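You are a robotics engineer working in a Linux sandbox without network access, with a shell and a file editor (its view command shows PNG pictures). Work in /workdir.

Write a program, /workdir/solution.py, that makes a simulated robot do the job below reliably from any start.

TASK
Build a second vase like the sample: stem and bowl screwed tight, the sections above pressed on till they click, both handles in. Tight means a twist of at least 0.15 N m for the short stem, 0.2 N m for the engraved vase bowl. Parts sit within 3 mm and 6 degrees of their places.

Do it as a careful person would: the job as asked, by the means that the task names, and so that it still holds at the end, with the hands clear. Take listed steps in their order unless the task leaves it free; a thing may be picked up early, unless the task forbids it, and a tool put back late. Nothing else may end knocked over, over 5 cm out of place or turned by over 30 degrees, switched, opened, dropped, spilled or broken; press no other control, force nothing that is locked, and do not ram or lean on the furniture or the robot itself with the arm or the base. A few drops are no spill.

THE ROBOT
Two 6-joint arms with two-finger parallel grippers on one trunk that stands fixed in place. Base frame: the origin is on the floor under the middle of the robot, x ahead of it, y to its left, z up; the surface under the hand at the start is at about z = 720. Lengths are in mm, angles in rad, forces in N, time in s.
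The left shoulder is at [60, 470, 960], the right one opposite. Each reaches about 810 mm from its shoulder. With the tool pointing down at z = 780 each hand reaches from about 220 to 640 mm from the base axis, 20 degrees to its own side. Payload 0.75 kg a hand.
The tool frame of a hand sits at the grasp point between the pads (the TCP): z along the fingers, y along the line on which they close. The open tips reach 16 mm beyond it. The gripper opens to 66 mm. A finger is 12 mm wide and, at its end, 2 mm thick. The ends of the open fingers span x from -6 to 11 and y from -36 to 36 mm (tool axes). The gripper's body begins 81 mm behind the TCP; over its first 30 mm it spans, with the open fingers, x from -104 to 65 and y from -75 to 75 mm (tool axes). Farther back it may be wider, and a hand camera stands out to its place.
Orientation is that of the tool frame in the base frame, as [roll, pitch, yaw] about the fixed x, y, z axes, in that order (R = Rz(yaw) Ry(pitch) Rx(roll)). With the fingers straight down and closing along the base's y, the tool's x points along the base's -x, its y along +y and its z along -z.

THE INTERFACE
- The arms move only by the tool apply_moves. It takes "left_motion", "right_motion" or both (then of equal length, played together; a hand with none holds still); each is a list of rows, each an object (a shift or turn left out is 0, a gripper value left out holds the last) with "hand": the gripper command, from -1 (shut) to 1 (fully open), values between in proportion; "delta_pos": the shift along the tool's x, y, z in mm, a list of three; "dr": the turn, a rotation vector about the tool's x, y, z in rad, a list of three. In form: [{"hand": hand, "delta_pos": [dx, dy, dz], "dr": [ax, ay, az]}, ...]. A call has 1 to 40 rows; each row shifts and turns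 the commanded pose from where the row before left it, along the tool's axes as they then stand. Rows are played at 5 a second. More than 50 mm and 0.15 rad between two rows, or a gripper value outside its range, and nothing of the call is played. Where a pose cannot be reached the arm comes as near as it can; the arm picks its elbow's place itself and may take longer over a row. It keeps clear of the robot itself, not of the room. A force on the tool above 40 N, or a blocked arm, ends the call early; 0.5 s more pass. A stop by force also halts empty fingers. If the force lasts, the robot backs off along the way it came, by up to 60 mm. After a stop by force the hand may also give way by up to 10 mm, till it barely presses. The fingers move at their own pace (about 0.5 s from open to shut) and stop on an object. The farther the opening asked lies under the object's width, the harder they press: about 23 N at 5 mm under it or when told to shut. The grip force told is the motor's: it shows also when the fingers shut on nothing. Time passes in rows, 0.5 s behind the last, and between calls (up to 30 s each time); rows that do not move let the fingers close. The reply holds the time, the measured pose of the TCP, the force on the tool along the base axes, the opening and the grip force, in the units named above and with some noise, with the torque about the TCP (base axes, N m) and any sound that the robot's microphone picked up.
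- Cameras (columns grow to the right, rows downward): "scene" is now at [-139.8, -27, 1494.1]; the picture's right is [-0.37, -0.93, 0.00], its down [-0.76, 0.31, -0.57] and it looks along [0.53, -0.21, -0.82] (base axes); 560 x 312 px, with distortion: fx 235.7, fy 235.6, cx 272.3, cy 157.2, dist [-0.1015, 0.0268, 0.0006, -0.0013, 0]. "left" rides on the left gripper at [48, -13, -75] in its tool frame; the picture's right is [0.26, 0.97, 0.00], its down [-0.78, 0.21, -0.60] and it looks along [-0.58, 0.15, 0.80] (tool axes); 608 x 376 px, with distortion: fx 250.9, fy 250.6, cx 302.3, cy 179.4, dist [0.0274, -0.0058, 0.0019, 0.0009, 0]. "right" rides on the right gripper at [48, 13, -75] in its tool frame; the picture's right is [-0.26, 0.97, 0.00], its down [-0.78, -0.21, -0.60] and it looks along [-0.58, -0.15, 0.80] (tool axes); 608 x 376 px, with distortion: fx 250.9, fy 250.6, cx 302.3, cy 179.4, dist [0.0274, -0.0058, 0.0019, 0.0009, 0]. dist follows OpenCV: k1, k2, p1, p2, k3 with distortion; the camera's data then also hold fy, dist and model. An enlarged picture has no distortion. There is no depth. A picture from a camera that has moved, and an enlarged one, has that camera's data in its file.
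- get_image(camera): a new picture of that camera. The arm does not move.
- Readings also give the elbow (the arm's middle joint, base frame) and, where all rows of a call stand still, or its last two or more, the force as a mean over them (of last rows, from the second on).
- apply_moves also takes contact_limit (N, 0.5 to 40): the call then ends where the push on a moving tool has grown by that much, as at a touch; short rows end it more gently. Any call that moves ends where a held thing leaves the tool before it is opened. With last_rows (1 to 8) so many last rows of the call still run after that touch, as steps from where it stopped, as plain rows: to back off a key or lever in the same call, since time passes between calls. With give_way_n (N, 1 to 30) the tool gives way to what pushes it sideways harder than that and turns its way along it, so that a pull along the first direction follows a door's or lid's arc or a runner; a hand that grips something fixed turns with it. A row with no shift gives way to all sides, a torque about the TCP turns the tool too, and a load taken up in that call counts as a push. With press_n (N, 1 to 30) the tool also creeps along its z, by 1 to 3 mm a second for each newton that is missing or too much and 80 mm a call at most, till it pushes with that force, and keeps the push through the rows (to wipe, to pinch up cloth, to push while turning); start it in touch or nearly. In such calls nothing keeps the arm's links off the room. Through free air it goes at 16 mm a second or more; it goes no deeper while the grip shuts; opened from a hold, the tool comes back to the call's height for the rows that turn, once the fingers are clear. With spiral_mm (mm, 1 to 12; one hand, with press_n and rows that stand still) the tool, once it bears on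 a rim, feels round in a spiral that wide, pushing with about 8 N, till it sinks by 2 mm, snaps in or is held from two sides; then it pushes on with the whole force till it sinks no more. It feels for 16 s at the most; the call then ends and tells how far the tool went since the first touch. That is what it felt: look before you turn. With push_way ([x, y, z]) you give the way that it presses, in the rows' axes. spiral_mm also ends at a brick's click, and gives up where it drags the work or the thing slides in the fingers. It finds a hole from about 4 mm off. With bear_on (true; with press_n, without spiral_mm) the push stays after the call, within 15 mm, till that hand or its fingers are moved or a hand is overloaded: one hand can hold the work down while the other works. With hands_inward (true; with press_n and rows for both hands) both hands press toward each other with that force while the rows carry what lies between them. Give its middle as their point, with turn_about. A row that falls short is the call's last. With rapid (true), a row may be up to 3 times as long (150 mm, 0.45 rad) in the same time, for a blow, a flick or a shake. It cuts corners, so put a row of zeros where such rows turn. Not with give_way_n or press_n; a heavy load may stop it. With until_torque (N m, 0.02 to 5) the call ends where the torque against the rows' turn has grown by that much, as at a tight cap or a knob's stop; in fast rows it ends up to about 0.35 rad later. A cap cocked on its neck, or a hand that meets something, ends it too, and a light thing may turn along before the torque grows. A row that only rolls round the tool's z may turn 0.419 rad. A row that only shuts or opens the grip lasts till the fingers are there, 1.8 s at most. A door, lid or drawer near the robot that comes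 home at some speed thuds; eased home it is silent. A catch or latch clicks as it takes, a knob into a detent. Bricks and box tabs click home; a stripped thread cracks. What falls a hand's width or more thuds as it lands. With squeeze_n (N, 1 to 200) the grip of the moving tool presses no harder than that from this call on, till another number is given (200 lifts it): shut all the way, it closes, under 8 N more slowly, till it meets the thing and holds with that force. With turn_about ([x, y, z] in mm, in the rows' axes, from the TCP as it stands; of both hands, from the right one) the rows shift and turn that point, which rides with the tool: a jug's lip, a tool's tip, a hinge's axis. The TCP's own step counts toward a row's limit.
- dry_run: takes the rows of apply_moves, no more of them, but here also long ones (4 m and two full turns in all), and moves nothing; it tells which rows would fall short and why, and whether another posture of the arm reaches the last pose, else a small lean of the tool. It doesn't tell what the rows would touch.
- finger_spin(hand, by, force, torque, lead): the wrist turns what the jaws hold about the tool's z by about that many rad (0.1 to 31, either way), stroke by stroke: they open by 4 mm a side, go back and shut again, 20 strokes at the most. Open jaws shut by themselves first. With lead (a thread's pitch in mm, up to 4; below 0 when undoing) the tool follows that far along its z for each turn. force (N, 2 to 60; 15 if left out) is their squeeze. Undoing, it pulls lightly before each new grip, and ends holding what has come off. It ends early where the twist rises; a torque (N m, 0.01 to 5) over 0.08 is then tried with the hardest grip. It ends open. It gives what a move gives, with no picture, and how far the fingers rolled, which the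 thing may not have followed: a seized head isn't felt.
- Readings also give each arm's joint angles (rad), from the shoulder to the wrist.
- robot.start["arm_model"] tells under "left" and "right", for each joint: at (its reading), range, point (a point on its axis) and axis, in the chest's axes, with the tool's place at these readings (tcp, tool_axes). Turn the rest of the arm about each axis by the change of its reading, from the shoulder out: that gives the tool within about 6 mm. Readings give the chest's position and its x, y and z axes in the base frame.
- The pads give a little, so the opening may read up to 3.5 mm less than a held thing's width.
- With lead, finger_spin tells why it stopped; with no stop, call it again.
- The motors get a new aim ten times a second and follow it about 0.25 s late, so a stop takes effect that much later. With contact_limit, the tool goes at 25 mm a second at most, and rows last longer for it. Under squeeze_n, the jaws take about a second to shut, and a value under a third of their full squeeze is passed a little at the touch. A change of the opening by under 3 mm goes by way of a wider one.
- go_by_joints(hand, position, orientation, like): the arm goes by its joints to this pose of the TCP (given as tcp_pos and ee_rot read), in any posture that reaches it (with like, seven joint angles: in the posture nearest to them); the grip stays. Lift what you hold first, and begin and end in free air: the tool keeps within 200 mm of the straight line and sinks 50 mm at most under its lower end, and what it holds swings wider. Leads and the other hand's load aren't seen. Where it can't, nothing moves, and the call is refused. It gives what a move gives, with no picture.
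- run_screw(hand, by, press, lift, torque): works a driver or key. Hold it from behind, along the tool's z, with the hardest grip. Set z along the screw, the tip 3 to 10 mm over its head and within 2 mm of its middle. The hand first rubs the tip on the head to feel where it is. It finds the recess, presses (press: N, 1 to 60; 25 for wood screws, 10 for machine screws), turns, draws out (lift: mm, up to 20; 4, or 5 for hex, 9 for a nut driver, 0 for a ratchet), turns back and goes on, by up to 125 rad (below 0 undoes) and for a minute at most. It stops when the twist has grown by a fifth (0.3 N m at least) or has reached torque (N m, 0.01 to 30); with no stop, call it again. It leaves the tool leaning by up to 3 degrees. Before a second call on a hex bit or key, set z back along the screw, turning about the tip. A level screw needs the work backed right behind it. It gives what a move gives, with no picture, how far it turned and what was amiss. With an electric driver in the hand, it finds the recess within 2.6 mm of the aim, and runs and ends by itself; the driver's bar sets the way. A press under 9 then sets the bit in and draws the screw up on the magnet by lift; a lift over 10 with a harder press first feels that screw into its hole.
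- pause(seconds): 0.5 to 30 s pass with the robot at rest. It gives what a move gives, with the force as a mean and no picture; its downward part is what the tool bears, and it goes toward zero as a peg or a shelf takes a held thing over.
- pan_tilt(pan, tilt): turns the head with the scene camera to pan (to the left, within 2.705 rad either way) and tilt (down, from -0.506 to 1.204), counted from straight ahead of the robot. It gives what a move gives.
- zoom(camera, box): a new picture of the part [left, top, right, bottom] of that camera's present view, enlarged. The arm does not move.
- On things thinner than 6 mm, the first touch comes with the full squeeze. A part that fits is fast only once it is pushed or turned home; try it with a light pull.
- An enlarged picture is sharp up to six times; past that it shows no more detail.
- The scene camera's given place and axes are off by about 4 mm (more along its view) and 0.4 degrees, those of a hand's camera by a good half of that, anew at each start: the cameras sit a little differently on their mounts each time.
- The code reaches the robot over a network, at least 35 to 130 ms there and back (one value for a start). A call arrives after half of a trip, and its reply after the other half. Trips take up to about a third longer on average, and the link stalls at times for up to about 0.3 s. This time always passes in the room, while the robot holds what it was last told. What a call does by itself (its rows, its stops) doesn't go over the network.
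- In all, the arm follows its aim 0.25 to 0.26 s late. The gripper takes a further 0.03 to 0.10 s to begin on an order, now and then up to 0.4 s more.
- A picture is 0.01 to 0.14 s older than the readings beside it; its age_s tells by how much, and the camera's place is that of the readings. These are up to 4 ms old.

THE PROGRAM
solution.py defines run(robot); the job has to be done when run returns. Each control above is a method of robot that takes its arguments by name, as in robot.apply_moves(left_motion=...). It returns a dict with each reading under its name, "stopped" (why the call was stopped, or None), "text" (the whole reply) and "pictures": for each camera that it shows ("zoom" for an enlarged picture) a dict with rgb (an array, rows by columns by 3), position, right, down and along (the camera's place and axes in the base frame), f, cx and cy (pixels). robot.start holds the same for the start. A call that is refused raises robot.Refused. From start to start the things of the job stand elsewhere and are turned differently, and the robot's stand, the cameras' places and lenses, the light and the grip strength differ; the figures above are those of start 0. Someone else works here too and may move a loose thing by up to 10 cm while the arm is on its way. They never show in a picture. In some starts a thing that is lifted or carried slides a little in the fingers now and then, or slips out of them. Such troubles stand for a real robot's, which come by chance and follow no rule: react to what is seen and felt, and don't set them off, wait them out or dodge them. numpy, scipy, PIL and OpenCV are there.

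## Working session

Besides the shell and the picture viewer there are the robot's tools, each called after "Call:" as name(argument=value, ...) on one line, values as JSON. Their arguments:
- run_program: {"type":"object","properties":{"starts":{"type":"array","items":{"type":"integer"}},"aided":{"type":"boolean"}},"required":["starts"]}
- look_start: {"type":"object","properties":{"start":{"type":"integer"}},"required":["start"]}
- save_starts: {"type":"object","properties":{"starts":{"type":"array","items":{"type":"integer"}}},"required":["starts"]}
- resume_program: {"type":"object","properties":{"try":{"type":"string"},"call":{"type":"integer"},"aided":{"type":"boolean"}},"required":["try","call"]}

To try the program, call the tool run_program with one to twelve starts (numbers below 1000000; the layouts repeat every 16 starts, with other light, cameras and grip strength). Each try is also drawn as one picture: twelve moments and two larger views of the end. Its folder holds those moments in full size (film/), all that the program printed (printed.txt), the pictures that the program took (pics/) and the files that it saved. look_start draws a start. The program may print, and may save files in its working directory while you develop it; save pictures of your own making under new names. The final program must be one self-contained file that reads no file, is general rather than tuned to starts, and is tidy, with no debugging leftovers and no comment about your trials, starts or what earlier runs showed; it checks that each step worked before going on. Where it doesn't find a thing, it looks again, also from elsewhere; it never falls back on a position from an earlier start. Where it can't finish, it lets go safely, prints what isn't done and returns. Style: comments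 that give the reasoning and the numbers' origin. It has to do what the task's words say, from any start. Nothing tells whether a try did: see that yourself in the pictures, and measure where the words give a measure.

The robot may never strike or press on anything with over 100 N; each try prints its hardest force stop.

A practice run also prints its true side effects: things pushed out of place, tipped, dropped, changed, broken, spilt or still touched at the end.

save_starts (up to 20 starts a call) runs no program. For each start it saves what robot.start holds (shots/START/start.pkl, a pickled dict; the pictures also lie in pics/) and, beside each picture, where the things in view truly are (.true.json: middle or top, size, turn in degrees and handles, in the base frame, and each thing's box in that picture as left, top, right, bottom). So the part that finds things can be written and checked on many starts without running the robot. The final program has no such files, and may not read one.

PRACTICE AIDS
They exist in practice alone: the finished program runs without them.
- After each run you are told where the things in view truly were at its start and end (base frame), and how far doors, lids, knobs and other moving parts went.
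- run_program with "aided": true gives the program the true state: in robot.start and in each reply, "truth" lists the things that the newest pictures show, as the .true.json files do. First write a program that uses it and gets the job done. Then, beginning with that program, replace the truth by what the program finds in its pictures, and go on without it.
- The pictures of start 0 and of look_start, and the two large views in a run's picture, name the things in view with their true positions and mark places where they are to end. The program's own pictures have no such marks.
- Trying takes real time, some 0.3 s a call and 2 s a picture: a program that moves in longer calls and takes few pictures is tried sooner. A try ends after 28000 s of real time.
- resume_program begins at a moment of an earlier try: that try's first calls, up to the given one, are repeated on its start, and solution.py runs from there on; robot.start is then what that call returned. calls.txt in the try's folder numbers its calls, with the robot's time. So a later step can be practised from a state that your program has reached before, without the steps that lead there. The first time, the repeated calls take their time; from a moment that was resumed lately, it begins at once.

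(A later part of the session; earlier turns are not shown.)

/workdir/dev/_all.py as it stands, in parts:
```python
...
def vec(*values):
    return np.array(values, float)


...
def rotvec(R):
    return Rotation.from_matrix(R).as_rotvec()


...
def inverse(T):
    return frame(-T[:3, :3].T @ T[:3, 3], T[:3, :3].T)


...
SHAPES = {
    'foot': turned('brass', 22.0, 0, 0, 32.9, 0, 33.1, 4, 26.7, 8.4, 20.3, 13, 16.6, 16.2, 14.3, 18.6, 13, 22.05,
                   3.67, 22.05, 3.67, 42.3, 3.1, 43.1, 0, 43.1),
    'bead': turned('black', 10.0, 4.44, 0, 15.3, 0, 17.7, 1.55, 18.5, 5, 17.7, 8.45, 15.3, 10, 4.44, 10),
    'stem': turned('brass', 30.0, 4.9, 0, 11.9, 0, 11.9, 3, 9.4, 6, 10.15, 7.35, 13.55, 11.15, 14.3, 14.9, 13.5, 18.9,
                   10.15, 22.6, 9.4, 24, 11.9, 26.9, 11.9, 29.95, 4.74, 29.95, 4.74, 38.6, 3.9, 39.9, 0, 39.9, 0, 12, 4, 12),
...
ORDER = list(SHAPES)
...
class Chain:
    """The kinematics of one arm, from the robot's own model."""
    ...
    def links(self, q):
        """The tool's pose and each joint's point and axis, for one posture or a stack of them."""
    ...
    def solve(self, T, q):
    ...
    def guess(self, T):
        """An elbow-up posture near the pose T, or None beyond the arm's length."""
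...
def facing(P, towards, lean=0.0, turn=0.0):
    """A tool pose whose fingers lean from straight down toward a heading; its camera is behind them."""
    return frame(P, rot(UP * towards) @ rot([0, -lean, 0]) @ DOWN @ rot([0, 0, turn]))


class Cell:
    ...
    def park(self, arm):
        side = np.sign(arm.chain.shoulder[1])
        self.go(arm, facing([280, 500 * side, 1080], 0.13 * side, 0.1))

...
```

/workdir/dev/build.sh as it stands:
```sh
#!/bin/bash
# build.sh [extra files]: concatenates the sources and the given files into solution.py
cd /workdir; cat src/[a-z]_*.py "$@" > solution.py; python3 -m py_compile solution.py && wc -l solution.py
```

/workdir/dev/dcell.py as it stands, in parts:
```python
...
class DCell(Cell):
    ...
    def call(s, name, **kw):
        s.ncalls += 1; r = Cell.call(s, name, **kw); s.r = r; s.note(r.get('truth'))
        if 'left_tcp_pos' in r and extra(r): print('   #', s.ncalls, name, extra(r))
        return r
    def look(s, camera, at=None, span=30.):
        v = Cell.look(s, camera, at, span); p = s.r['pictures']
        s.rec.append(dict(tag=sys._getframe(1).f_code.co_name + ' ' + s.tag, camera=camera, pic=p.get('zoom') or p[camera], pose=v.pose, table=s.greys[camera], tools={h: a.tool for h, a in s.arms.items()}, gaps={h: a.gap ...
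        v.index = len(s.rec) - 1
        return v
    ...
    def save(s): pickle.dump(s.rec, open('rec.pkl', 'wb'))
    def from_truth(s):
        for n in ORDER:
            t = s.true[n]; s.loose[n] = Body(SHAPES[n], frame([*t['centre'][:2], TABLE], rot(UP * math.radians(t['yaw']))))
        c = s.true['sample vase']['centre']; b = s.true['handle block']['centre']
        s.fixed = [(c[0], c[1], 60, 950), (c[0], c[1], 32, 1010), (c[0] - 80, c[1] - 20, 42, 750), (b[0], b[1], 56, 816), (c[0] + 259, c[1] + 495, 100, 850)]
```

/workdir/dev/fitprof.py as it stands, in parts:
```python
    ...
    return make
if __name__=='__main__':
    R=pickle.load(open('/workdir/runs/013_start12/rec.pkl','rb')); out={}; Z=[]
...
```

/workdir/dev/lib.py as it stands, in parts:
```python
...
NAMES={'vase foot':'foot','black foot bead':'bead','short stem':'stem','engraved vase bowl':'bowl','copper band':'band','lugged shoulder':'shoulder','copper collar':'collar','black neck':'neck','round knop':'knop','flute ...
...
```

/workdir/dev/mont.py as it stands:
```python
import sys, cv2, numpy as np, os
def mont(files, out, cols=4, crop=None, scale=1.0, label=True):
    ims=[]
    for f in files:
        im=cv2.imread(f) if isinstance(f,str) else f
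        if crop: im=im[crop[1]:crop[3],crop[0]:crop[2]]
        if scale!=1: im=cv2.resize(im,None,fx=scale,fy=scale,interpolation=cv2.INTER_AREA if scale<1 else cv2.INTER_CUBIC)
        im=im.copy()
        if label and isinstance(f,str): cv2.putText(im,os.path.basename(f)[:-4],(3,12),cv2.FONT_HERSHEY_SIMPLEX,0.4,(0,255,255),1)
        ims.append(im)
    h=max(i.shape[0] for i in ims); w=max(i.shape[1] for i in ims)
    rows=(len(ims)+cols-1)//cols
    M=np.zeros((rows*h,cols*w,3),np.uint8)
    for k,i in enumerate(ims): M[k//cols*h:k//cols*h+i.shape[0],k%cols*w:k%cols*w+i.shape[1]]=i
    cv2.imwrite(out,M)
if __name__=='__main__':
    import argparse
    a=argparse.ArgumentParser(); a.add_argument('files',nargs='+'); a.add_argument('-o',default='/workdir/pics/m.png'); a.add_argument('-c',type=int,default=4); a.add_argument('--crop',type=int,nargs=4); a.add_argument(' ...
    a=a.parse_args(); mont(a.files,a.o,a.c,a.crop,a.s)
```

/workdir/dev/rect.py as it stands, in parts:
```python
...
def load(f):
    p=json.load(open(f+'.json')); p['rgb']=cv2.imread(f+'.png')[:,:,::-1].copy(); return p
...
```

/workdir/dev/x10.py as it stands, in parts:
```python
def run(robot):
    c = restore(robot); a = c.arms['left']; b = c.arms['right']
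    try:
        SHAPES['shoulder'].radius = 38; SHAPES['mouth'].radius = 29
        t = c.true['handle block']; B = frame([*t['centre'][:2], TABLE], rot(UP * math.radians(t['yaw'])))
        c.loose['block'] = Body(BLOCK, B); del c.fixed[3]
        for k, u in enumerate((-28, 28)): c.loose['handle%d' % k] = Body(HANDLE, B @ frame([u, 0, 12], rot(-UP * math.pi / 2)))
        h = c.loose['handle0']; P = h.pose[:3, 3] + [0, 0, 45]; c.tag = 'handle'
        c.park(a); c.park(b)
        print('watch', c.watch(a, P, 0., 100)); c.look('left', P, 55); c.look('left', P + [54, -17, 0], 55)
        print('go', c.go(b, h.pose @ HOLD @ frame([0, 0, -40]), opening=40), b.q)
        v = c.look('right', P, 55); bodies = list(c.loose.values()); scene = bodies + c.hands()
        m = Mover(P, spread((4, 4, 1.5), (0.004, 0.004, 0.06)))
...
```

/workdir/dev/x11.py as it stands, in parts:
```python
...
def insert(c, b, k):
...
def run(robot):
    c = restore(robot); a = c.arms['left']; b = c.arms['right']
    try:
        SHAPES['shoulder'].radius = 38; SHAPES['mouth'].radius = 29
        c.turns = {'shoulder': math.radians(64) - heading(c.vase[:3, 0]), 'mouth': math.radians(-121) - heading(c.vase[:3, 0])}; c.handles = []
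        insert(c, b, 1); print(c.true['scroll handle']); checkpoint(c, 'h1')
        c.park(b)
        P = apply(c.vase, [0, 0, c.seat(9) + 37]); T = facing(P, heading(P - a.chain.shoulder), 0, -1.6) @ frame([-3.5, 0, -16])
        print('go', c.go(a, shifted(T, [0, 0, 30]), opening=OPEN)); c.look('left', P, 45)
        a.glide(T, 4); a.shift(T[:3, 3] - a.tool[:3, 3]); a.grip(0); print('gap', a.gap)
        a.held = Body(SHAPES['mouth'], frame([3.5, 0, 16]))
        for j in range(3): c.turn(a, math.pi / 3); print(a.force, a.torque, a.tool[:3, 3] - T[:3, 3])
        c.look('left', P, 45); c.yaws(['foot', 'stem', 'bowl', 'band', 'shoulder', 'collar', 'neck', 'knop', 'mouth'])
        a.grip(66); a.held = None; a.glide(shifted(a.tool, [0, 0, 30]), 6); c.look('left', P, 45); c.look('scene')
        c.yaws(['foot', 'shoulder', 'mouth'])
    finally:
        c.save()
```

View /workdir/pics/m.png

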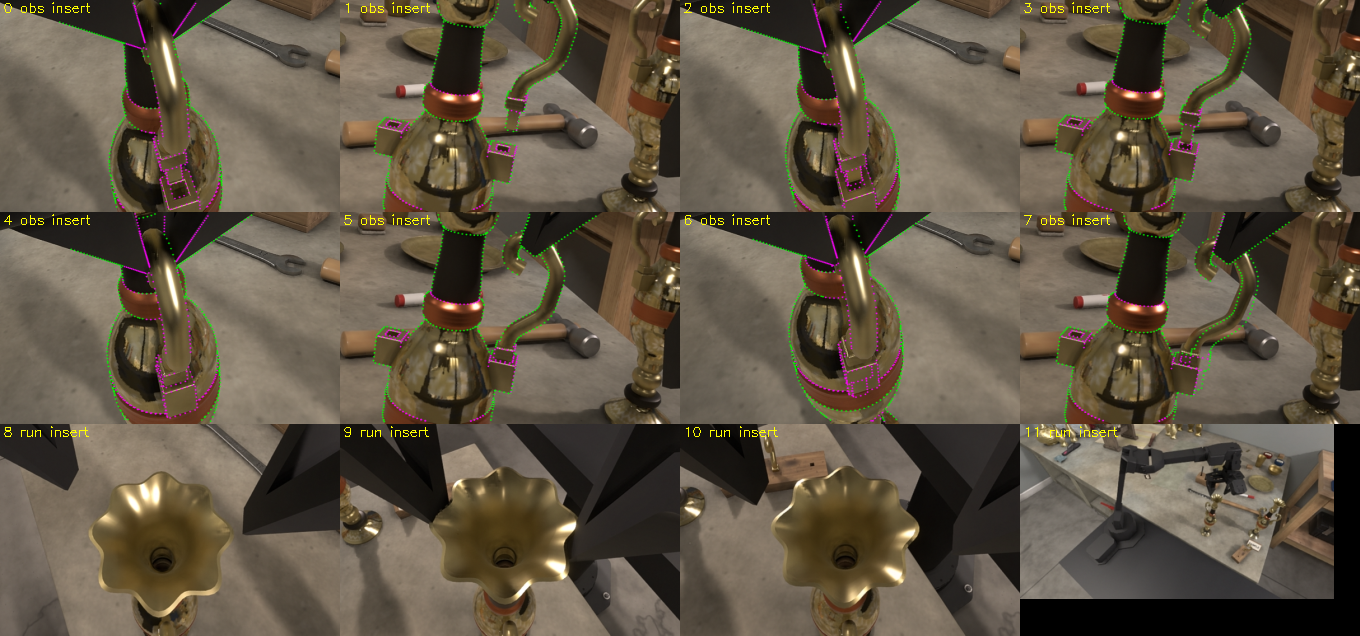

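```bash
cd /workdir/dev; grep -n -B1 -A3 "short by" ../runs/023_start12/printed.txt | head; sed -n 438,445p ../runs/023_start12/calls.txt | cut -c1-200; cat > layouts.py <<'EOF'
from lib import *
def layout(k):
    out={}; 
    for f in sorted(glob.glob('/workdir/shots/%d/pics/*.true.json'%k)):
        d=json.load(open(f)); d=d if isinstance(d,list) else d.get('things',d)
        for t in d:
            n=NAMES.get(t['name'],t['name'])
            if n=='scroll handle': continue
            out[n]=t
    return out
if __name__=='__main__':
    Z=[]
    for k in range(16):
        L=layout(k); im=np.full((330,460,3),255,np.uint8); s=0.4
        P=lambda x,y:(int((600-y)*s),int((820-x)*s))
        for y in (470,-470):
            cv2.circle(im,P(60,y),4,(0,0,0),-1); cv2.circle(im,P(60,y),int(590*s),(200,200,200),1)
        for n,t in L.items():
            c=t['centre']
            if n in SHAPES:
                cv2.circle(im,P(*c[:2]),int(SHAPES[n].radius*s),(0,0,255) if n=='foot' else (0,120,0),1); cv2.putText(im,n[:3],P(*c[:2]),0,0.3,(0,0,0),1)
            elif 'size' in t:
                a=math.radians(t['yaw']); u=np.array([math.cos(a),math.sin(a)]); w=np.array([-u[1],u[0]])
                pts=[P(*(np.array(c[:2])+i*u*t['size'][0]/2+j*w*t['size'][1]/2)) for i,j in ((1,1),(1,-1),(-1,-1),(-1,1))]
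                cv2.polylines(im,[np.array(pts)],True,(200,0,0),1)
        cv2.putText(im,'%d missing %s'%(k,[n for n in ORDER if n not in L]),(3,12),0,0.4,(0,0,0),1); cv2.rectangle(im,(0,0),(459,329),(0,0,0)); Z.append(im)
        sv=np.array(L['sample vase']['centre'][:2]) if 'sample vase' in L else None
        rel=np.array([np.array(L[n]['centre'][:2])-sv for n in ORDER if n in L])
        print(k,'sample',sv,'rel x',rel[:,0].min(),rel[:,0].max(),'y',rel[:,1].min(),rel[:,1].max(),'foot',np.array(L['foot']['centre'][:2])-sv,'block',np.array(L['handle block']['centre'][:2])-sv,L['handle block']['yaw'],'far',[(n,int(math.hypot(L[n]['centre'][0]-60,L[n]['centre'][1]-470))) for n in ORDER if n in L and math.hypot(L[n]['centre'][0]-60,L[n]['centre'][1]-470)>585])
    mont(Z,'/workdir/pics/m.png',4)
EOF
python3 layouts.py
```

```text
1:   # 442 apply_moves left hand out of reach, approached as far as the arm can: row 10 (row 10: the arm would meet the robot's body; short by 9.0 mm and 0.035 rad)
2-watch True
3-go True [ 0.9   0.25  2.11  0.56  0.37 -0.87]
4-[(144, 1.0), (71, 0.9295774647887324), (96, 0.6979166666666666), (0, 0.0), (0, 0.0)] [ 1.51 -0.69 -0.53  0.   -0.01 -0.01]
438 742.2 s apply_moves
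439 750.8 s apply_moves
440 752.4 s apply_moves
441 761.5 s apply_moves
442 764.1 s apply_moves
443 764.2 s zoom
444 764.3 s zoom
445 771.9 s apply_moves
0 sample [ 605. -315.] rel x -230.0 21.0 y 161.0 542.0 foot [-138.  303.] block [-112.   69.] -8.0 far [('foot', 630), ('stem', 705), ('bowl', 842), ('shoulder', 633), ('collar', 669), ('knop', 711)]
1 sample [ 555. -315.] rel x -197.0 42.0 y -14.0 568.0 foot [-180.  190.] block [-146.   66.] -4.0 far [('foot', 673), ('bead', 759), ('bowl', 838), ('collar', 586), ('knop', 852), ('mouth', 685)]
2 sample [ 555. -215.] rel x -234.0 8.0 y -51.0 560.0 foot [-33. 255.] block [-137.  102.] -27.0 far [('foot', 631), ('bead', 786), ('bowl', 731), ('collar', 618)]
3 sample [ 505. -165.] rel x -240.0 11.0 y -39.0 532.0 foot [  9. 294.] block [-171.  106.] -23.0 far [('bowl', 724), ('neck', 612)]
4 sample [ 555. -315.] rel x -213.0 28.0 y 152.0 599.0 foot [-13. 255.] block [-171.   52.] 22.0 far [('foot', 716), ('bead', 692), ('stem', 616), ('bowl', 784), ('shoulder', 647), ('collar', 611), ('knop', 691)]
5 sample [ 505. -165.] rel x -236.0 9.0 y 66.0 570.0 foot [-24. 248.] block [-95. 147.] 16.0 far [('bead', 659)]
6 sample [ 455. -315.] rel x -231.0 -33.0 y 120.0 479.0 foot [-33. 286.] block [-162.   94.] 14.0 far [('foot', 616), ('bead', 746), ('bowl', 697), ('band', 648)]
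7 sample [ 455. -165.] rel x -192.0 35.0 y 155.0 623.0 foot [-58. 272.] block [-136.  109.] -11.0 far [('bowl', 628)]
8 sample [ 555. -165.] rel x -237.0 25.0 y 154.0 607.0 foot [-68. 253.] block [-183.   74.] 1.0 far [('bead', 616)]
9 sample [ 555. -215.] rel x -217.0 26.0 y 124.0 583.0 foot [-63. 207.] block [-178.   75.] 14.0 far [('foot', 644), ('bowl', 765), ('band', 625)]
10 sample [ 455. -165.] rel x -216.0 7.0 y 135.0 597.0 foot [-18. 255.] block [-191.   71.] 8.0 far [('bowl', 608)]
11 sample [ 505. -265.] rel x -184.0 -16.0 y 190.0 562.0 foot [-16. 319.] block [-58. 107.] -11.0 far [('foot', 597), ('bead', 636), ('bowl', 611), ('knop', 679)]
12 sample [ 505. -115.] rel x -217.0 31.0 y 247.0 581.0 foot [-131.  247.] block [-172.   27.] -17.0 far []
13 sample [ 455. -315.] rel x -185.0 38.0 y 165.0 579.0 foot [-88. 267.] block [-177.   53.] 10.0 far [('foot', 602), ('stem', 630), ('bowl', 676), ('collar', 592)]
14 sample [ 455. -265.] rel x -231.0 25.0 y 97.0 617.0 foot [-231.  617.] block [-119.  134.] 7.0 far [('knop', 746)]
15 sample [ 455. -215.] rel x -223.0 7.0 y 136.0 597.0 foot [-12. 335.] block [-178.   46.] 3.0 far [('bead', 601), ('bowl', 614)]
```

View /workdir/pics/m.png

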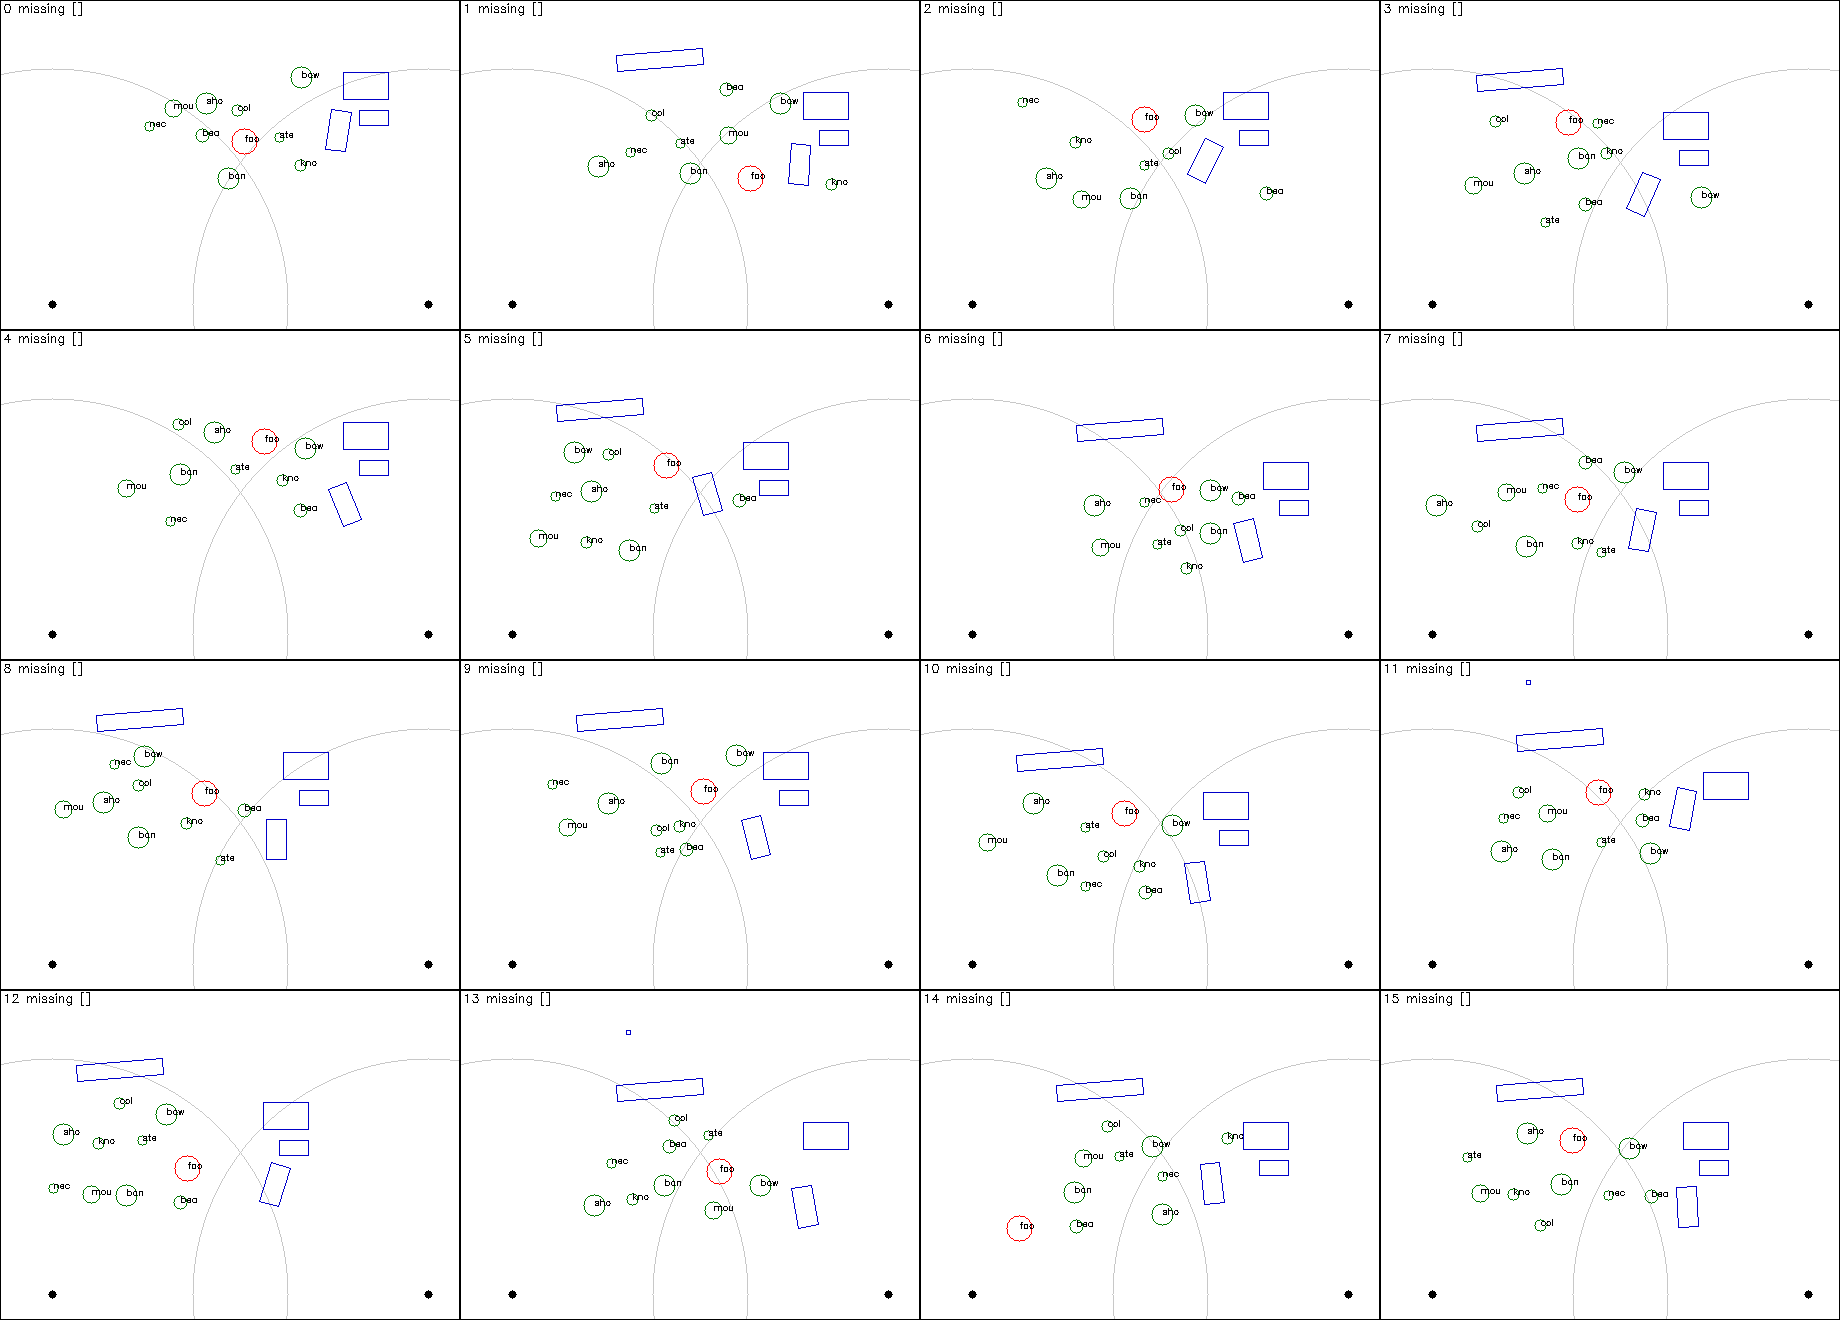

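```bash
cd /workdir/dev; python3 - <<'EOF'
from lib import *
R=pickle.load(open('/workdir/runs/023_start12/rec.pkl','rb'))
st=pickle.load(open('/workdir/shots/12/start.pkl','rb'))
ch=Chain(st,'left'); T=R[0]['tools']['left']; q=ch.solve(T,ch.guess(T)); print(T,q); print(ch.links(q)[1]); print(ch.range, ch.upper,ch.fore,ch.wrist)
print(st.keys()); print(st['pictures']['scene'].keys())
EOF
cd ..; python3 - <<'EOF'
import cv2,glob
fs=sorted(glob.glob('/workdir/runs/023_start12/film/*'))
print(fs)
im=[cv2.imread(f) for f in fs[-3:-1]]
print(im[0].shape)
cv2.imwrite('/workdir/pics/m.png',im[-1])
EOF
```

```text
[[ -0.56   0.66   0.5  201.48]
 [  0.5    0.75  -0.43   9.36]
 [ -0.66   0.01  -0.75 849.13]
 [  0.     0.     0.     1.  ]] [ 1.46  0.39  1.99 -1.2   0.51  1.76]
[[  60.1   470.1   911.9 ]
 [  60.1   470.1   959.9 ]
 [  78.44  302.21 1214.93]
 [  93.44  164.25 1070.89]
 [ 100.99   95.19  998.89]
 [ 153.66   50.23  920.34]]
[[-3.05  3.05]
 [-1.82  1.22]
 [ 0.03  3.11]
 [-3.05  3.05]
 [-1.83  2.2 ]
 [-3.05  3.05]] 305.8760042893198 300.06207691076196 199.73427347353277
dict_keys(['stopped', 'text', 'time_s', 'left_tcp_pos', 'left_ee_rot', 'left_wrist_force', 'left_ft_torque', 'left_finger_gap', 'left_grasp_force', 'left_joint angles', 'left_elbow', 'right_tcp_pos', 'right_ee_rot', 'right_wrist_force', 'right_ft_torque', 'right_finger_gap', 'right_grasp_force', 'right_joint angles', 'right_elbow', 'chest position', 'chest axes', 'head pan, tilt', 'pictures', 'arm_model'])
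dict_keys(['position', 'right', 'down', 'along', 'f', 'cx', 'cy', 'fy', 'dist', 'model', 'age_s', 'rgb'])
['/workdir/runs/023_start12/film/00_503s.png', '/workdir/runs/023_start12/film/01_536s.png', '/workdir/runs/023_start12/film/02_565s.png', '/workdir/runs/023_start12/film/03_565s.png', '/workdir/runs/023_start12/film/04_600s.png', '/workdir/runs/023_start12/film/05_633s.png', '/workdir/runs/023_start12/film/06_667s.png', '/workdir/runs/023_start12/film/07_703s.png', '/workdir/runs/023_start12/film/08_742s.png', '/workdir/runs/023_start12/film/09_742s.png', '/workdir/runs/023_start12/film/10_782s.png', '/workdir/runs/023_start12/film/11_800s.png']
(400, 640, 3)
```

View /workdir/runs/024_start12/film.png

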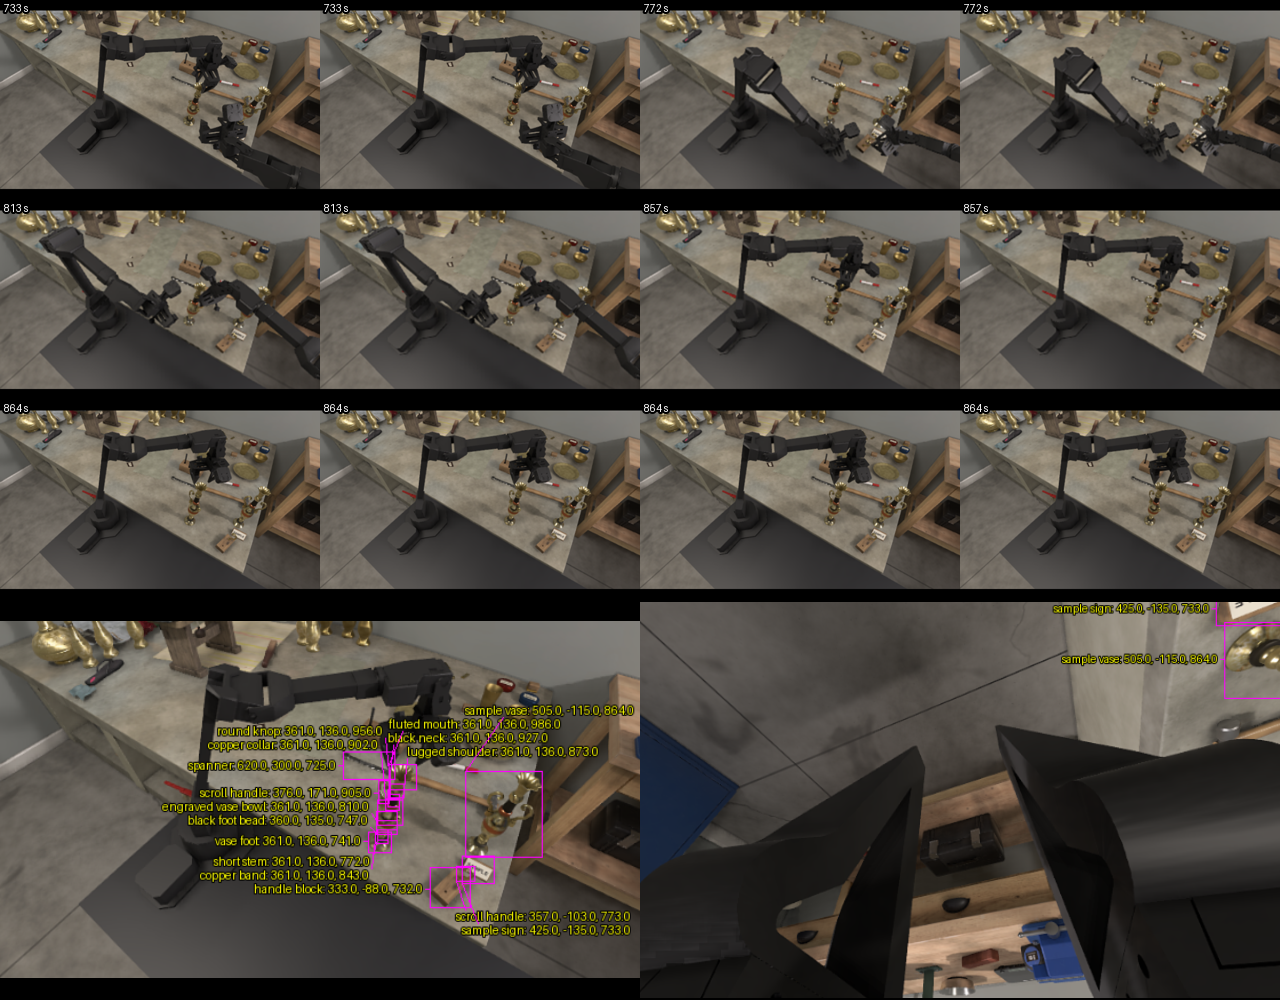

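```bash
cd /workdir; cat > dev/x12.py <<'EOF'

def run(robot):
    c = DCell(robot); a = c.arms['left']; b = c.arms['right']
    try:
        c.park(a); c.park(b)
        c.call('pan_tilt', pan=0.05, tilt=0.9); c.look('scene')
        for x in (330, 560):
            for y in (-260, 60, 380): c.look('scene', vec(x, y, 740), 150)
        for r in c.rec: r['true'] = c.true
        if abs(c.true['sample vase']['centre'][1] + 115) < 1:
            for x in (110, 150, 190, 230):
                T = facing([x, 150, 960], 0.)
                D = inverse(a.command) @ T
                r = robot.dry_run(left_motion=[{'delta_pos': D[:3, 3].tolist(), 'dr': rotvec(D[:3, :3]).tolist()}] + [{'delta_pos': [0, 0, 10]}] * 20)
                print(x, r['text'][:400])
    finally:
        c.save()
EOF
dev/build.sh dev/ckpt.py dev/dcell.py dev/x12.py
```

```text
1100 solution.py
```

Call:
run_program(starts=[16,17,18,19,20,21,22,23], aided=true)

```text
start 16: the program ran to its end; ended at 19 s after 12 calls; force stops 0; side effects: none; picture: runs/025_start16/film.png
truly, at the start (base frame, mm): vase foot middle [467.0, -11.0, 741.0], turned -84.0 degrees; black foot bead middle [481.0, 95.0, 725.0], turned 109.0 degrees; scroll handle middle [519.0, -257.0, 773.0], turned -98.0 degrees; scroll handle middle [464.0, -249.0, 773.0], turned -98.0 degrees; short stem middle [477.0, -99.0, 740.0], turned 179.0 degrees; engraved vase bowl middle [626.0, -154.0, 748.0], turned -176.0 degrees; copper band middle [375.0, 28.0, 731.0], turned 85.0 degrees; lugged shoulder middle [562.0, 83.0, 745.0], turned 176.0 degrees; copper collar middle [543.0, 6.0, 730.0], turned 76.0 degrees; black neck middle [503.0, 227.0, 741.0], turned 90.0 degrees; round knop middle [406.0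, -151.0, 734.0], turned 1.0 degrees; fluted mouth middle [548.0, 166.0, 743.0], turned -94.0 degrees; handle block middle [493.0, -246.0, 732.0], turned -8.0 degrees; sample vase middle [605.0, -315.0, 864.0], turned -90.0 degrees; sample sign middle [525.0, -335.0, 733.0], turned -90.0 degrees
truly, at the end (base frame, mm): vase foot middle [467.0, -11.0, 741.0], turned -84.0 degrees; black foot bead middle [481.0, 95.0, 725.0], turned 109.0 degrees; scroll handle middle [519.0, -257.0, 773.0], turned -98.0 degrees; scroll handle middle [464.0, -249.0, 773.0], turned -98.0 degrees; short stem middle [477.0, -99.0, 740.0], turned 179.0 degrees; engraved vase bowl middle [626.0, -154.0, 748.0], turned -176.0 degrees; copper band middle [375.0, 28.0, 731.0], turned 85.0 degrees; lugged shoulder middle [562.0, 83.0, 745.0], turned 176.0 degrees; copper collar middle [543.0, 6.0, 730.0], turned 76.0 degrees; black neck middle [503.0, 227.0, 741.0], turned 90.0 degrees; round knop middle [406.0, -151.0, 734.0], turned 1.0 degrees; fluted mouth middle [548.0, 166.0, 743.0], turned -94.0 degrees; sample vase middle [605.0, -315.0, 864.0], turned -90.0 degrees

start 17: the program ran to its end; ended at 16 s after 12 calls; force stops 0; side effects: none; picture: runs/025_start17/film.png
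truly, at the start (base frame, mm): vase foot middle [375.0, -125.0, 741.0], turned 25.0 degrees; black foot bead middle [597.0, -67.0, 725.0], turned -107.0 degrees; scroll handle middle [436.0, -258.0, 773.0], turned -94.0 degrees; scroll handle middle [380.0, -254.0, 773.0], turned -94.0 degrees; short stem middle [462.0, 48.0, 740.0], turned -71.0 degrees; engraved vase bowl middle [562.0, -201.0, 748.0], turned 84.0 degrees; copper band middle [386.0, 24.0, 731.0], turned -52.0 degrees; lugged shoulder middle [405.0, 253.0, 745.0], turned 40.0 degrees; copper collar middle [531.0, 121.0, 730.0], turned 89.0 degrees; black neck middle [438.0, 173.0, 741.0], turned -13.0 degrees; round knop middle [358.0, -329.0, 734.0], turned -109.0 degrees; fluted mouth middle [481.0, -71.0, 743.0], turned 156.0 degrees; sample vase middle [555.0, -315.0, 864.0], turned -90.0 degrees; handle block middle [409.0, -249.0, 732.0], turned -4.0 degrees; sample sign middle [475.0, -335.0, 733.0], turned -90.0 degrees; spanner middle [670.0, 100.0, 725.0], turned -85.0 degrees
truly, at the end (base frame, mm): vase foot middle [375.0, -125.0, 741.0], turned 25.0 degrees; black foot bead middle [597.0, -67.0, 725.0], turned -107.0 degrees; scroll handle middle [436.0, -258.0, 773.0], turned -94.0 degrees; scroll handle middle [380.0, -254.0, 773.0], turned -94.0 degrees; short stem middle [462.0, 48.0, 740.0], turned -71.0 degrees; engraved vase bowl middle [562.0, -201.0, 748.0], turned 84.0 degrees; copper band middle [386.0, 24.0, 731.0], turned -52.0 degrees; lugged shoulder middle [405.0, 253.0, 745.0], turned 40.0 degrees; copper collar middle [531.0, 121.0, 730.0], turned 89.0 degrees; black neck middle [438.0, 173.0, 741.0], turned -13.0 degrees; round knop middle [358.0, -329.0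, 734.0], turned -109.0 degrees; fluted mouth middle [481.0, -71.0, 743.0], turned 156.0 degrees; sample vase middle [555.0, -315.0, 864.0], turned -90.0 degrees; sample sign middle [475.0, -335.0, 733.0], turned -90.0 degrees

start 18: the program crashed; ended at 14 s after 12 calls; force stops 0; side effects: none; picture: runs/025_start18/film.png
truly, at the start (base frame, mm): vase foot middle [522.0, 40.0, 741.0], turned -105.0 degrees; black foot bead middle [336.0, -266.0, 725.0], turned 67.0 degrees; scroll handle middle [439.0, -132.0, 773.0], turned -117.0 degrees; scroll handle middle [389.0, -107.0, 773.0], turned -117.0 degrees; short stem middle [407.0, 40.0, 740.0], turned -83.0 degrees; engraved vase bowl middle [532.0, -89.0, 748.0], turned -120.0 degrees; copper band middle [323.0, 73.0, 731.0], turned -84.0 degrees; lugged shoulder middle [374.0, 284.0, 745.0], turned 25.0 degrees; copper collar middle [436.0, -21.0, 730.0], turned -113.0 degrees; black neck middle [563.0, 345.0, 741.0], turned -119.0 degrees; round knop middle [463.0, 211.0, 734.0], turned -129.0 degrees; fluted mouth middle [321.0, 197.0, 743.0], turned -87.0 degrees; spanner middle [670.0, 200.0, 725.0], turned -85.0 degrees; handle block middle [418.0, -113.0, 732.0], turned -27.0 degrees; dot punch middle [814.0, 280.0, 789.0], turned -90.0 degrees
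truly, at the end (base frame, mm): vase foot middle [522.0, 40.0, 741.0], turned -105.0 degrees; black foot bead middle [336.0, -266.0, 725.0], turned 67.0 degrees; scroll handle middle [439.0, -132.0, 773.0], turned -117.0 degrees; scroll handle middle [389.0, -107.0, 773.0], turned -117.0 degrees; short stem middle [407.0, 40.0, 740.0], turned -83.0 degrees; engraved vase bowl middle [532.0, -89.0, 748.0], turned -120.0 degrees; copper band middle [323.0, 73.0, 731.0], turned -84.0 degrees; lugged shoulder middle [374.0, 284.0, 745.0], turned 25.0 degrees; copper collar middle [436.0, -21.0, 730.0], turned -113.0 degrees; black neck middle [563.0, 345.0, 741.0], turned -119.0 degrees; round knop middle [463.0, 211.0, 734.0], turned -129.0 degrees; fluted mouth middle [321.0, 197.0, 743.0], turned -87.0 degrees
Traceback (most recent call last):
  File "solution.py", line 1093, in run
    if abs(c.true['sample vase']['centre'][1] + 115) < 1:
           ~~~~~~^^^^^^^^^^^^^^^
KeyError: 'sample vase'

start 19: the program ran to its end; ended at 17 s after 12 calls; force stops 0; side effects: none; picture: runs/025_start19/film.png
truly, at the start (base frame, mm): vase foot middle [514.0, 129.0, 741.0], turned -98.0 degrees; black foot bead middle [309.0, 87.0, 725.0], turned -171.0 degrees; scroll handle middle [357.0, -76.0, 773.0], turned -113.0 degrees; scroll handle middle [306.0, -54.0, 773.0], turned -113.0 degrees; short stem middle [265.0, 186.0, 740.0], turned -132.0 degrees; engraved vase bowl middle [326.0, -204.0, 748.0], turned -176.0 degrees; copper band middle [424.0, 104.0, 731.0], turned -172.0 degrees; lugged shoulder middle [387.0, 238.0, 745.0], turned 10.0 degrees; copper collar middle [516.0, 311.0, 730.0], turned 99.0 degrees; black neck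 middle [512.0, 57.0, 741.0], turned -65.0 degrees; round knop middle [437.0, 35.0, 734.0], turned -18.0 degrees; fluted mouth middle [357.0, 367.0, 743.0], turned -163.0 degrees; sample vase middle [505.0, -165.0, 864.0], turned -90.0 degrees; handle block middle [334.0, -59.0, 732.0], turned -23.0 degrees; sample sign middle [425.0, -185.0, 733.0], turned -90.0 degrees; spanner middle [620.0, 250.0, 725.0], turned -85.0 degrees
truly, at the end (base frame, mm): vase foot middle [514.0, 129.0, 741.0], turned -98.0 degrees; black foot bead middle [309.0, 87.0, 725.0], turned -171.0 degrees; scroll handle middle [357.0, -76.0, 773.0], turned -113.0 degrees; scroll handle middle [306.0, -54.0, 773.0], turned -113.0 degrees; short stem middle [265.0, 186.0, 740.0], turned -132.0 degrees; engraved vase bowl middle [326.0, -204.0, 748.0], turned -176.0 degrees; copper band middle [424.0, 104.0, 731.0], turned -172.0 degrees; lugged shoulder middle [387.0, 238.0, 745.0], turned 10.0 degrees; copper collar middle [516.0, 311.0, 730.0], turned 99.0 degrees; black neck middle [512.0, 57.0, 741.0], turned -65.0 degrees; round knop middle [437.0, 35.0, 734.0], turned -18.0 degrees; fluted mouth middle [357.0, 367.0, 743.0], turned -163.0 degrees

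start 20: the program ran to its end; ended at 18 s after 12 calls; force stops 0; side effects: none; picture: runs/025_start20/film.png
truly, at the start (base frame, mm): vase foot middle [542.0, -60.0, 741.0], turned -98.0 degrees; black foot bead middle [369.0, -150.0, 725.0], turned 7.0 degrees; scroll handle middle [412.0, -259.0, 773.0], turned -68.0 degrees; scroll handle middle [360.0, -280.0, 773.0], turned -68.0 degrees; short stem middle [472.0, 12.0, 740.0], turned 69.0 degrees; engraved vase bowl middle [523.0, -163.0, 748.0], turned -157.0 degrees; copper band middle [460.0, 148.0, 731.0], turned -164.0 degrees; lugged shoulder middle [564.0, 64.0, 745.0], turned 175.0 degrees; copper collar middle [583.0, 152.0, 730.0], turned -131.0 degrees; black neck middle [342.0, 173.0, 741.0], turned 10.0 degrees; round knop middle [444.0, -106.0, 734.0], turned 89.0 degrees; fluted mouth middle [423.0, 284.0, 743.0], turned 82.0 degrees; handle block middle [383.0, -263.0, 732.0], turned 22.0 degrees; sample vase middle [555.0, -315.0, 864.0], turned -90.0 degrees; spanner middle [670.0, 100.0, 725.0], turned -85.0 degrees; sample sign middle [475.0, -335.0, 733.0], turned -90.0 degrees
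truly, at the end (base frame, mm): vase foot middle [542.0, -60.0, 741.0], turned -98.0 degrees; black foot bead middle [369.0, -150.0, 725.0], turned 7.0 degrees; scroll handle middle [412.0, -259.0, 773.0], turned -68.0 degrees; scroll handle middle [360.0, -280.0, 773.0], turned -68.0 degrees; short stem middle [472.0, 12.0, 740.0], turned 69.0 degrees; engraved vase bowl middle [523.0, -163.0, 748.0], turned -157.0 degrees; copper band middle [460.0, 148.0, 731.0], turned -164.0 degrees; lugged shoulder middle [564.0, 64.0, 745.0], turned 175.0 degrees; copper collar middle [583.0, 152.0, 730.0], turned -131.0 degrees; black neck middle [342.0, 173.0, 741.0], turned 10.0 degrees; round knop middle [444.0, -106.0, 734.0], turned 89.0 degrees; fluted mouth middle [423.0, 284.0, 743.0], turned 82.0 degrees; sample vase middle [555.0, -315.0, 864.0], turned -90.0 degrees; handle block middle [383.0, -263.0, 732.0], turned 22.0 degrees; sample sign middle [475.0, -335.0, 733.0], turned -90.0 degrees

start 21: the program ran to its end; ended at 18 s after 13 calls; force stops 0; side effects: none; picture: runs/025_start21/film.png
truly, at the start (base frame, mm): vase foot middle [481.0, 83.0, 741.0], turned 111.0 degrees; black foot bead middle [394.0, -99.0, 725.0], turned 18.0 degrees; scroll handle middle [439.0, -17.0, 773.0], turned -74.0 degrees; scroll handle middle [385.0, -32.0, 773.0], turned -74.0 degrees; short stem middle [373.0, 114.0, 740.0], turned 153.0 degrees; engraved vase bowl middle [514.0, 314.0, 748.0], turned 9.0 degrees; copper band middle [269.0, 177.0, 731.0], turned 57.0 degrees; lugged shoulder middle [417.0, 272.0, 745.0], turned -104.0 degrees; copper collar middle [509.0, 230.0, 730.0], turned -83.0 degrees; black neck middle [405.0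, 361.0, 741.0], turned -127.0 degrees; round knop middle [290.0, 284.0, 734.0], turned -80.0 degrees; fluted mouth middle [300.0, 406.0, 743.0], turned -80.0 degrees; handle block middle [410.0, -18.0, 732.0], turned 16.0 degrees; sample vase middle [505.0, -165.0, 864.0], turned -90.0 degrees; sample sign middle [425.0, -185.0, 733.0], turned -90.0 degrees; spanner middle [620.0, 250.0, 725.0], turned -85.0 degrees
truly, at the end (base frame, mm): vase foot middle [481.0, 83.0, 741.0], turned 111.0 degrees; black foot bead middle [394.0, -99.0, 725.0], turned 18.0 degrees; scroll handle middle [439.0, -17.0, 773.0], turned -74.0 degrees; scroll handle middle [385.0, -32.0, 773.0], turned -74.0 degrees; short stem middle [373.0, 114.0, 740.0], turned 153.0 degrees; engraved vase bowl middle [514.0, 314.0, 748.0], turned 9.0 degrees; copper band middle [269.0, 177.0, 731.0], turned 57.0 degrees; lugged shoulder middle [417.0, 272.0, 745.0], turned -104.0 degrees; copper collar middle [509.0, 230.0, 730.0], turned -83.0 degrees; black neck middle [405.0, 361.0, 741.0], turned -127.0 degrees; round knop middle [290.0, 284.0, 734.0], turned -80.0 degrees; fluted mouth middle [300.0, 406.0, 743.0], turned -80.0 degrees

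start 22: the program ran to its end; ended at 19 s after 13 calls; force stops 0; side effects: none; picture: runs/025_start22/film.png
truly, at the start (base frame, mm): vase foot middle [422.0, -29.0, 741.0], turned -85.0 degrees; black foot bead middle [399.0, -195.0, 725.0], turned -94.0 degrees; scroll handle middle [322.0, -221.0, 773.0], turned -76.0 degrees; scroll handle middle [267.0, -235.0, 773.0], turned -76.0 degrees; short stem middle [283.0, 6.0, 740.0], turned -4.0 degrees; engraved vase bowl middle [420.0, -127.0, 748.0], turned 86.0 degrees; copper band middle [312.0, -127.0, 731.0], turned 6.0 degrees; lugged shoulder middle [381.0, 164.0, 745.0], turned 25.0 degrees; copper collar middle [319.0, -50.0, 730.0], turned 99.0 degrees; black neck middle [389.0, 39.0, 741.0], turned -113.0 degrees; fluted mouth middle [276.0, 149.0, 743.0], turned 166.0 degrees; sample vase middle [455.0, -315.0, 864.0], turned -90.0 degrees; sample sign middle [375.0, -335.0, 733.0], turned -90.0 degrees; hammer middle [610.0, -180.0, 736.0], turned -82.0 degrees; spanner middle [570.0, 100.0, 725.0], turned -85.0 degrees; handle block middle [293.0, -221.0, 732.0], turned 14.0 degrees
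truly, at the end (base frame, mm): vase foot middle [422.0, -29.0, 741.0], turned -85.0 degrees; black foot bead middle [399.0, -195.0, 725.0], turned -94.0 degrees; scroll handle middle [322.0, -221.0, 773.0], turned -76.0 degrees; scroll handle middle [267.0, -235.0, 773.0], turned -76.0 degrees; short stem middle [283.0, 6.0, 740.0], turned -4.0 degrees; engraved vase bowl middle [420.0, -127.0, 748.0], turned 86.0 degrees; copper band middle [312.0, -127.0, 731.0], turned 6.0 degrees; lugged shoulder middle [381.0, 164.0, 745.0], turned 25.0 degrees; copper collar middle [319.0, -50.0, 730.0], turned 99.0 degrees; black neck middle [389.0, 39.0, 741.0], turned -113.0 degrees; round knop middle [224.0, -67.0, 734.0], turned -141.0 degrees; fluted mouth middle [276.0, 149.0, 743.0], turned 166.0 degrees; sample vase middle [455.0, -315.0, 864.0], turned -90.0 degrees; sample sign middle [375.0, -335.0, 733.0], turned -90.0 degrees; empty sachet middle [512.0, 552.0, 721.0], its own corners [[512.0, 591.0, 722.0], [504.0, 510.0, 721.0], [549.0, 560.0, 720.0], [549.0, 560.0, 720.0]], 100% lying open; handle block middle [293.0, -221.0, 732.0], turned 14.0 degrees

start 23: the program ran to its end; ended at 18 s after 13 calls; force stops 0; side effects: none; picture: runs/025_start23/film.png
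truly, at the start (base frame, mm): vase foot middle [397.0, 107.0, 741.0], turned 58.0 degrees; black foot bead middle [490.0, 86.0, 725.0], turned 131.0 degrees; scroll handle middle [345.0, -68.0, 773.0], turned -101.0 degrees; scroll handle middle [290.0, -58.0, 773.0], turned -101.0 degrees; short stem middle [263.0, 46.0, 740.0], turned -37.0 degrees; engraved vase bowl middle [465.0, -10.0, 748.0], turned -42.0 degrees; copper band middle [279.0, 235.0, 731.0], turned 143.0 degrees; lugged shoulder middle [382.0, 458.0, 745.0], turned 88.0 degrees; copper collar middle [330.0, 356.0, 730.0], turned 100.0 degrees; black neck middle [425.0, 195.0, 741.0], turned -110.0 degrees; round knop middle [286.0, 106.0, 734.0], turned -37.0 degrees; fluted mouth middle [414.0, 284.0, 743.0], turned 3.0 degrees; sample vase middle [455.0, -165.0, 864.0], turned -90.0 degrees; handle block middle [319.0, -56.0, 732.0], turned -11.0 degrees; sample sign middle [375.0, -185.0, 733.0], turned -90.0 degrees; hammer middle [610.0, -30.0, 736.0], turned -82.0 degrees
truly, at the end (base frame, mm): vase foot middle [397.0, 107.0, 741.0], turned 58.0 degrees; black foot bead middle [490.0, 86.0, 725.0], turned 131.0 degrees; scroll handle middle [345.0, -68.0, 773.0], turned -101.0 degrees; scroll handle middle [290.0, -58.0, 773.0], turned -101.0 degrees; short stem middle [263.0, 46.0, 740.0], turned -37.0 degrees; engraved vase bowl middle [465.0, -10.0, 748.0], turned -42.0 degrees; copper band middle [279.0, 235.0, 731.0], turned 143.0 degrees; lugged shoulder middle [382.0, 458.0, 745.0], turned 88.0 degrees; copper collar middle [330.0, 356.0, 730.0], turned 100.0 degrees; black neck middle [425.0, 195.0, 741.0], turned -110.0 degrees; round knop middle [286.0, 106.0, 734.0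], turned -37.0 degrees; fluted mouth middle [414.0, 284.0, 743.0], turned 3.0 degrees
```

```bash
ls /workdir/runs
```

```text
002_start1
003_start0
004_start0
005_start0
006_start7
007_start1
008_start8
009_start6
010_start6
011_start6
012_start6
013_start12
014_start12
015_start12
016_start12
017_start12
018_start12
019_start12
020_start12
021_start12
022_start12
023_start12
024_start12
025_start16
025_start17
025_start18
025_start19
025_start20
025_start21
025_start22
025_start23
```

```bash
cd /workdir; sed -i "s/if abs(c.true\['sample vase'\]\['centre'\]\[1\] + 115) < 1:/if 'sample vase' in c.true and abs(c.true['sample vase']['centre'][1] + 115) < 1:/" dev/x12.py; dev/build.sh dev/ckpt.py dev/dcell.py dev/x12.py; cat > dev/show2.py <<'EOF'
import pickle,sys,cv2,glob,numpy as np
sys.path.insert(0,'/workdir/dev')
from mont import mont
R=pickle.load(open(glob.glob('/workdir/runs/*_start%s'%sys.argv[1])[-1]+'/rec.pkl','rb'))
mont([np.ascontiguousarray(R[i]['pic']['rgb'][:,:,::-1]) for i in (6,5,4,3,2,1,0)],'/workdir/pics/m.png',3)
EOF
python3 dev/show2.py 22
```

```text
1100 solution.py
```

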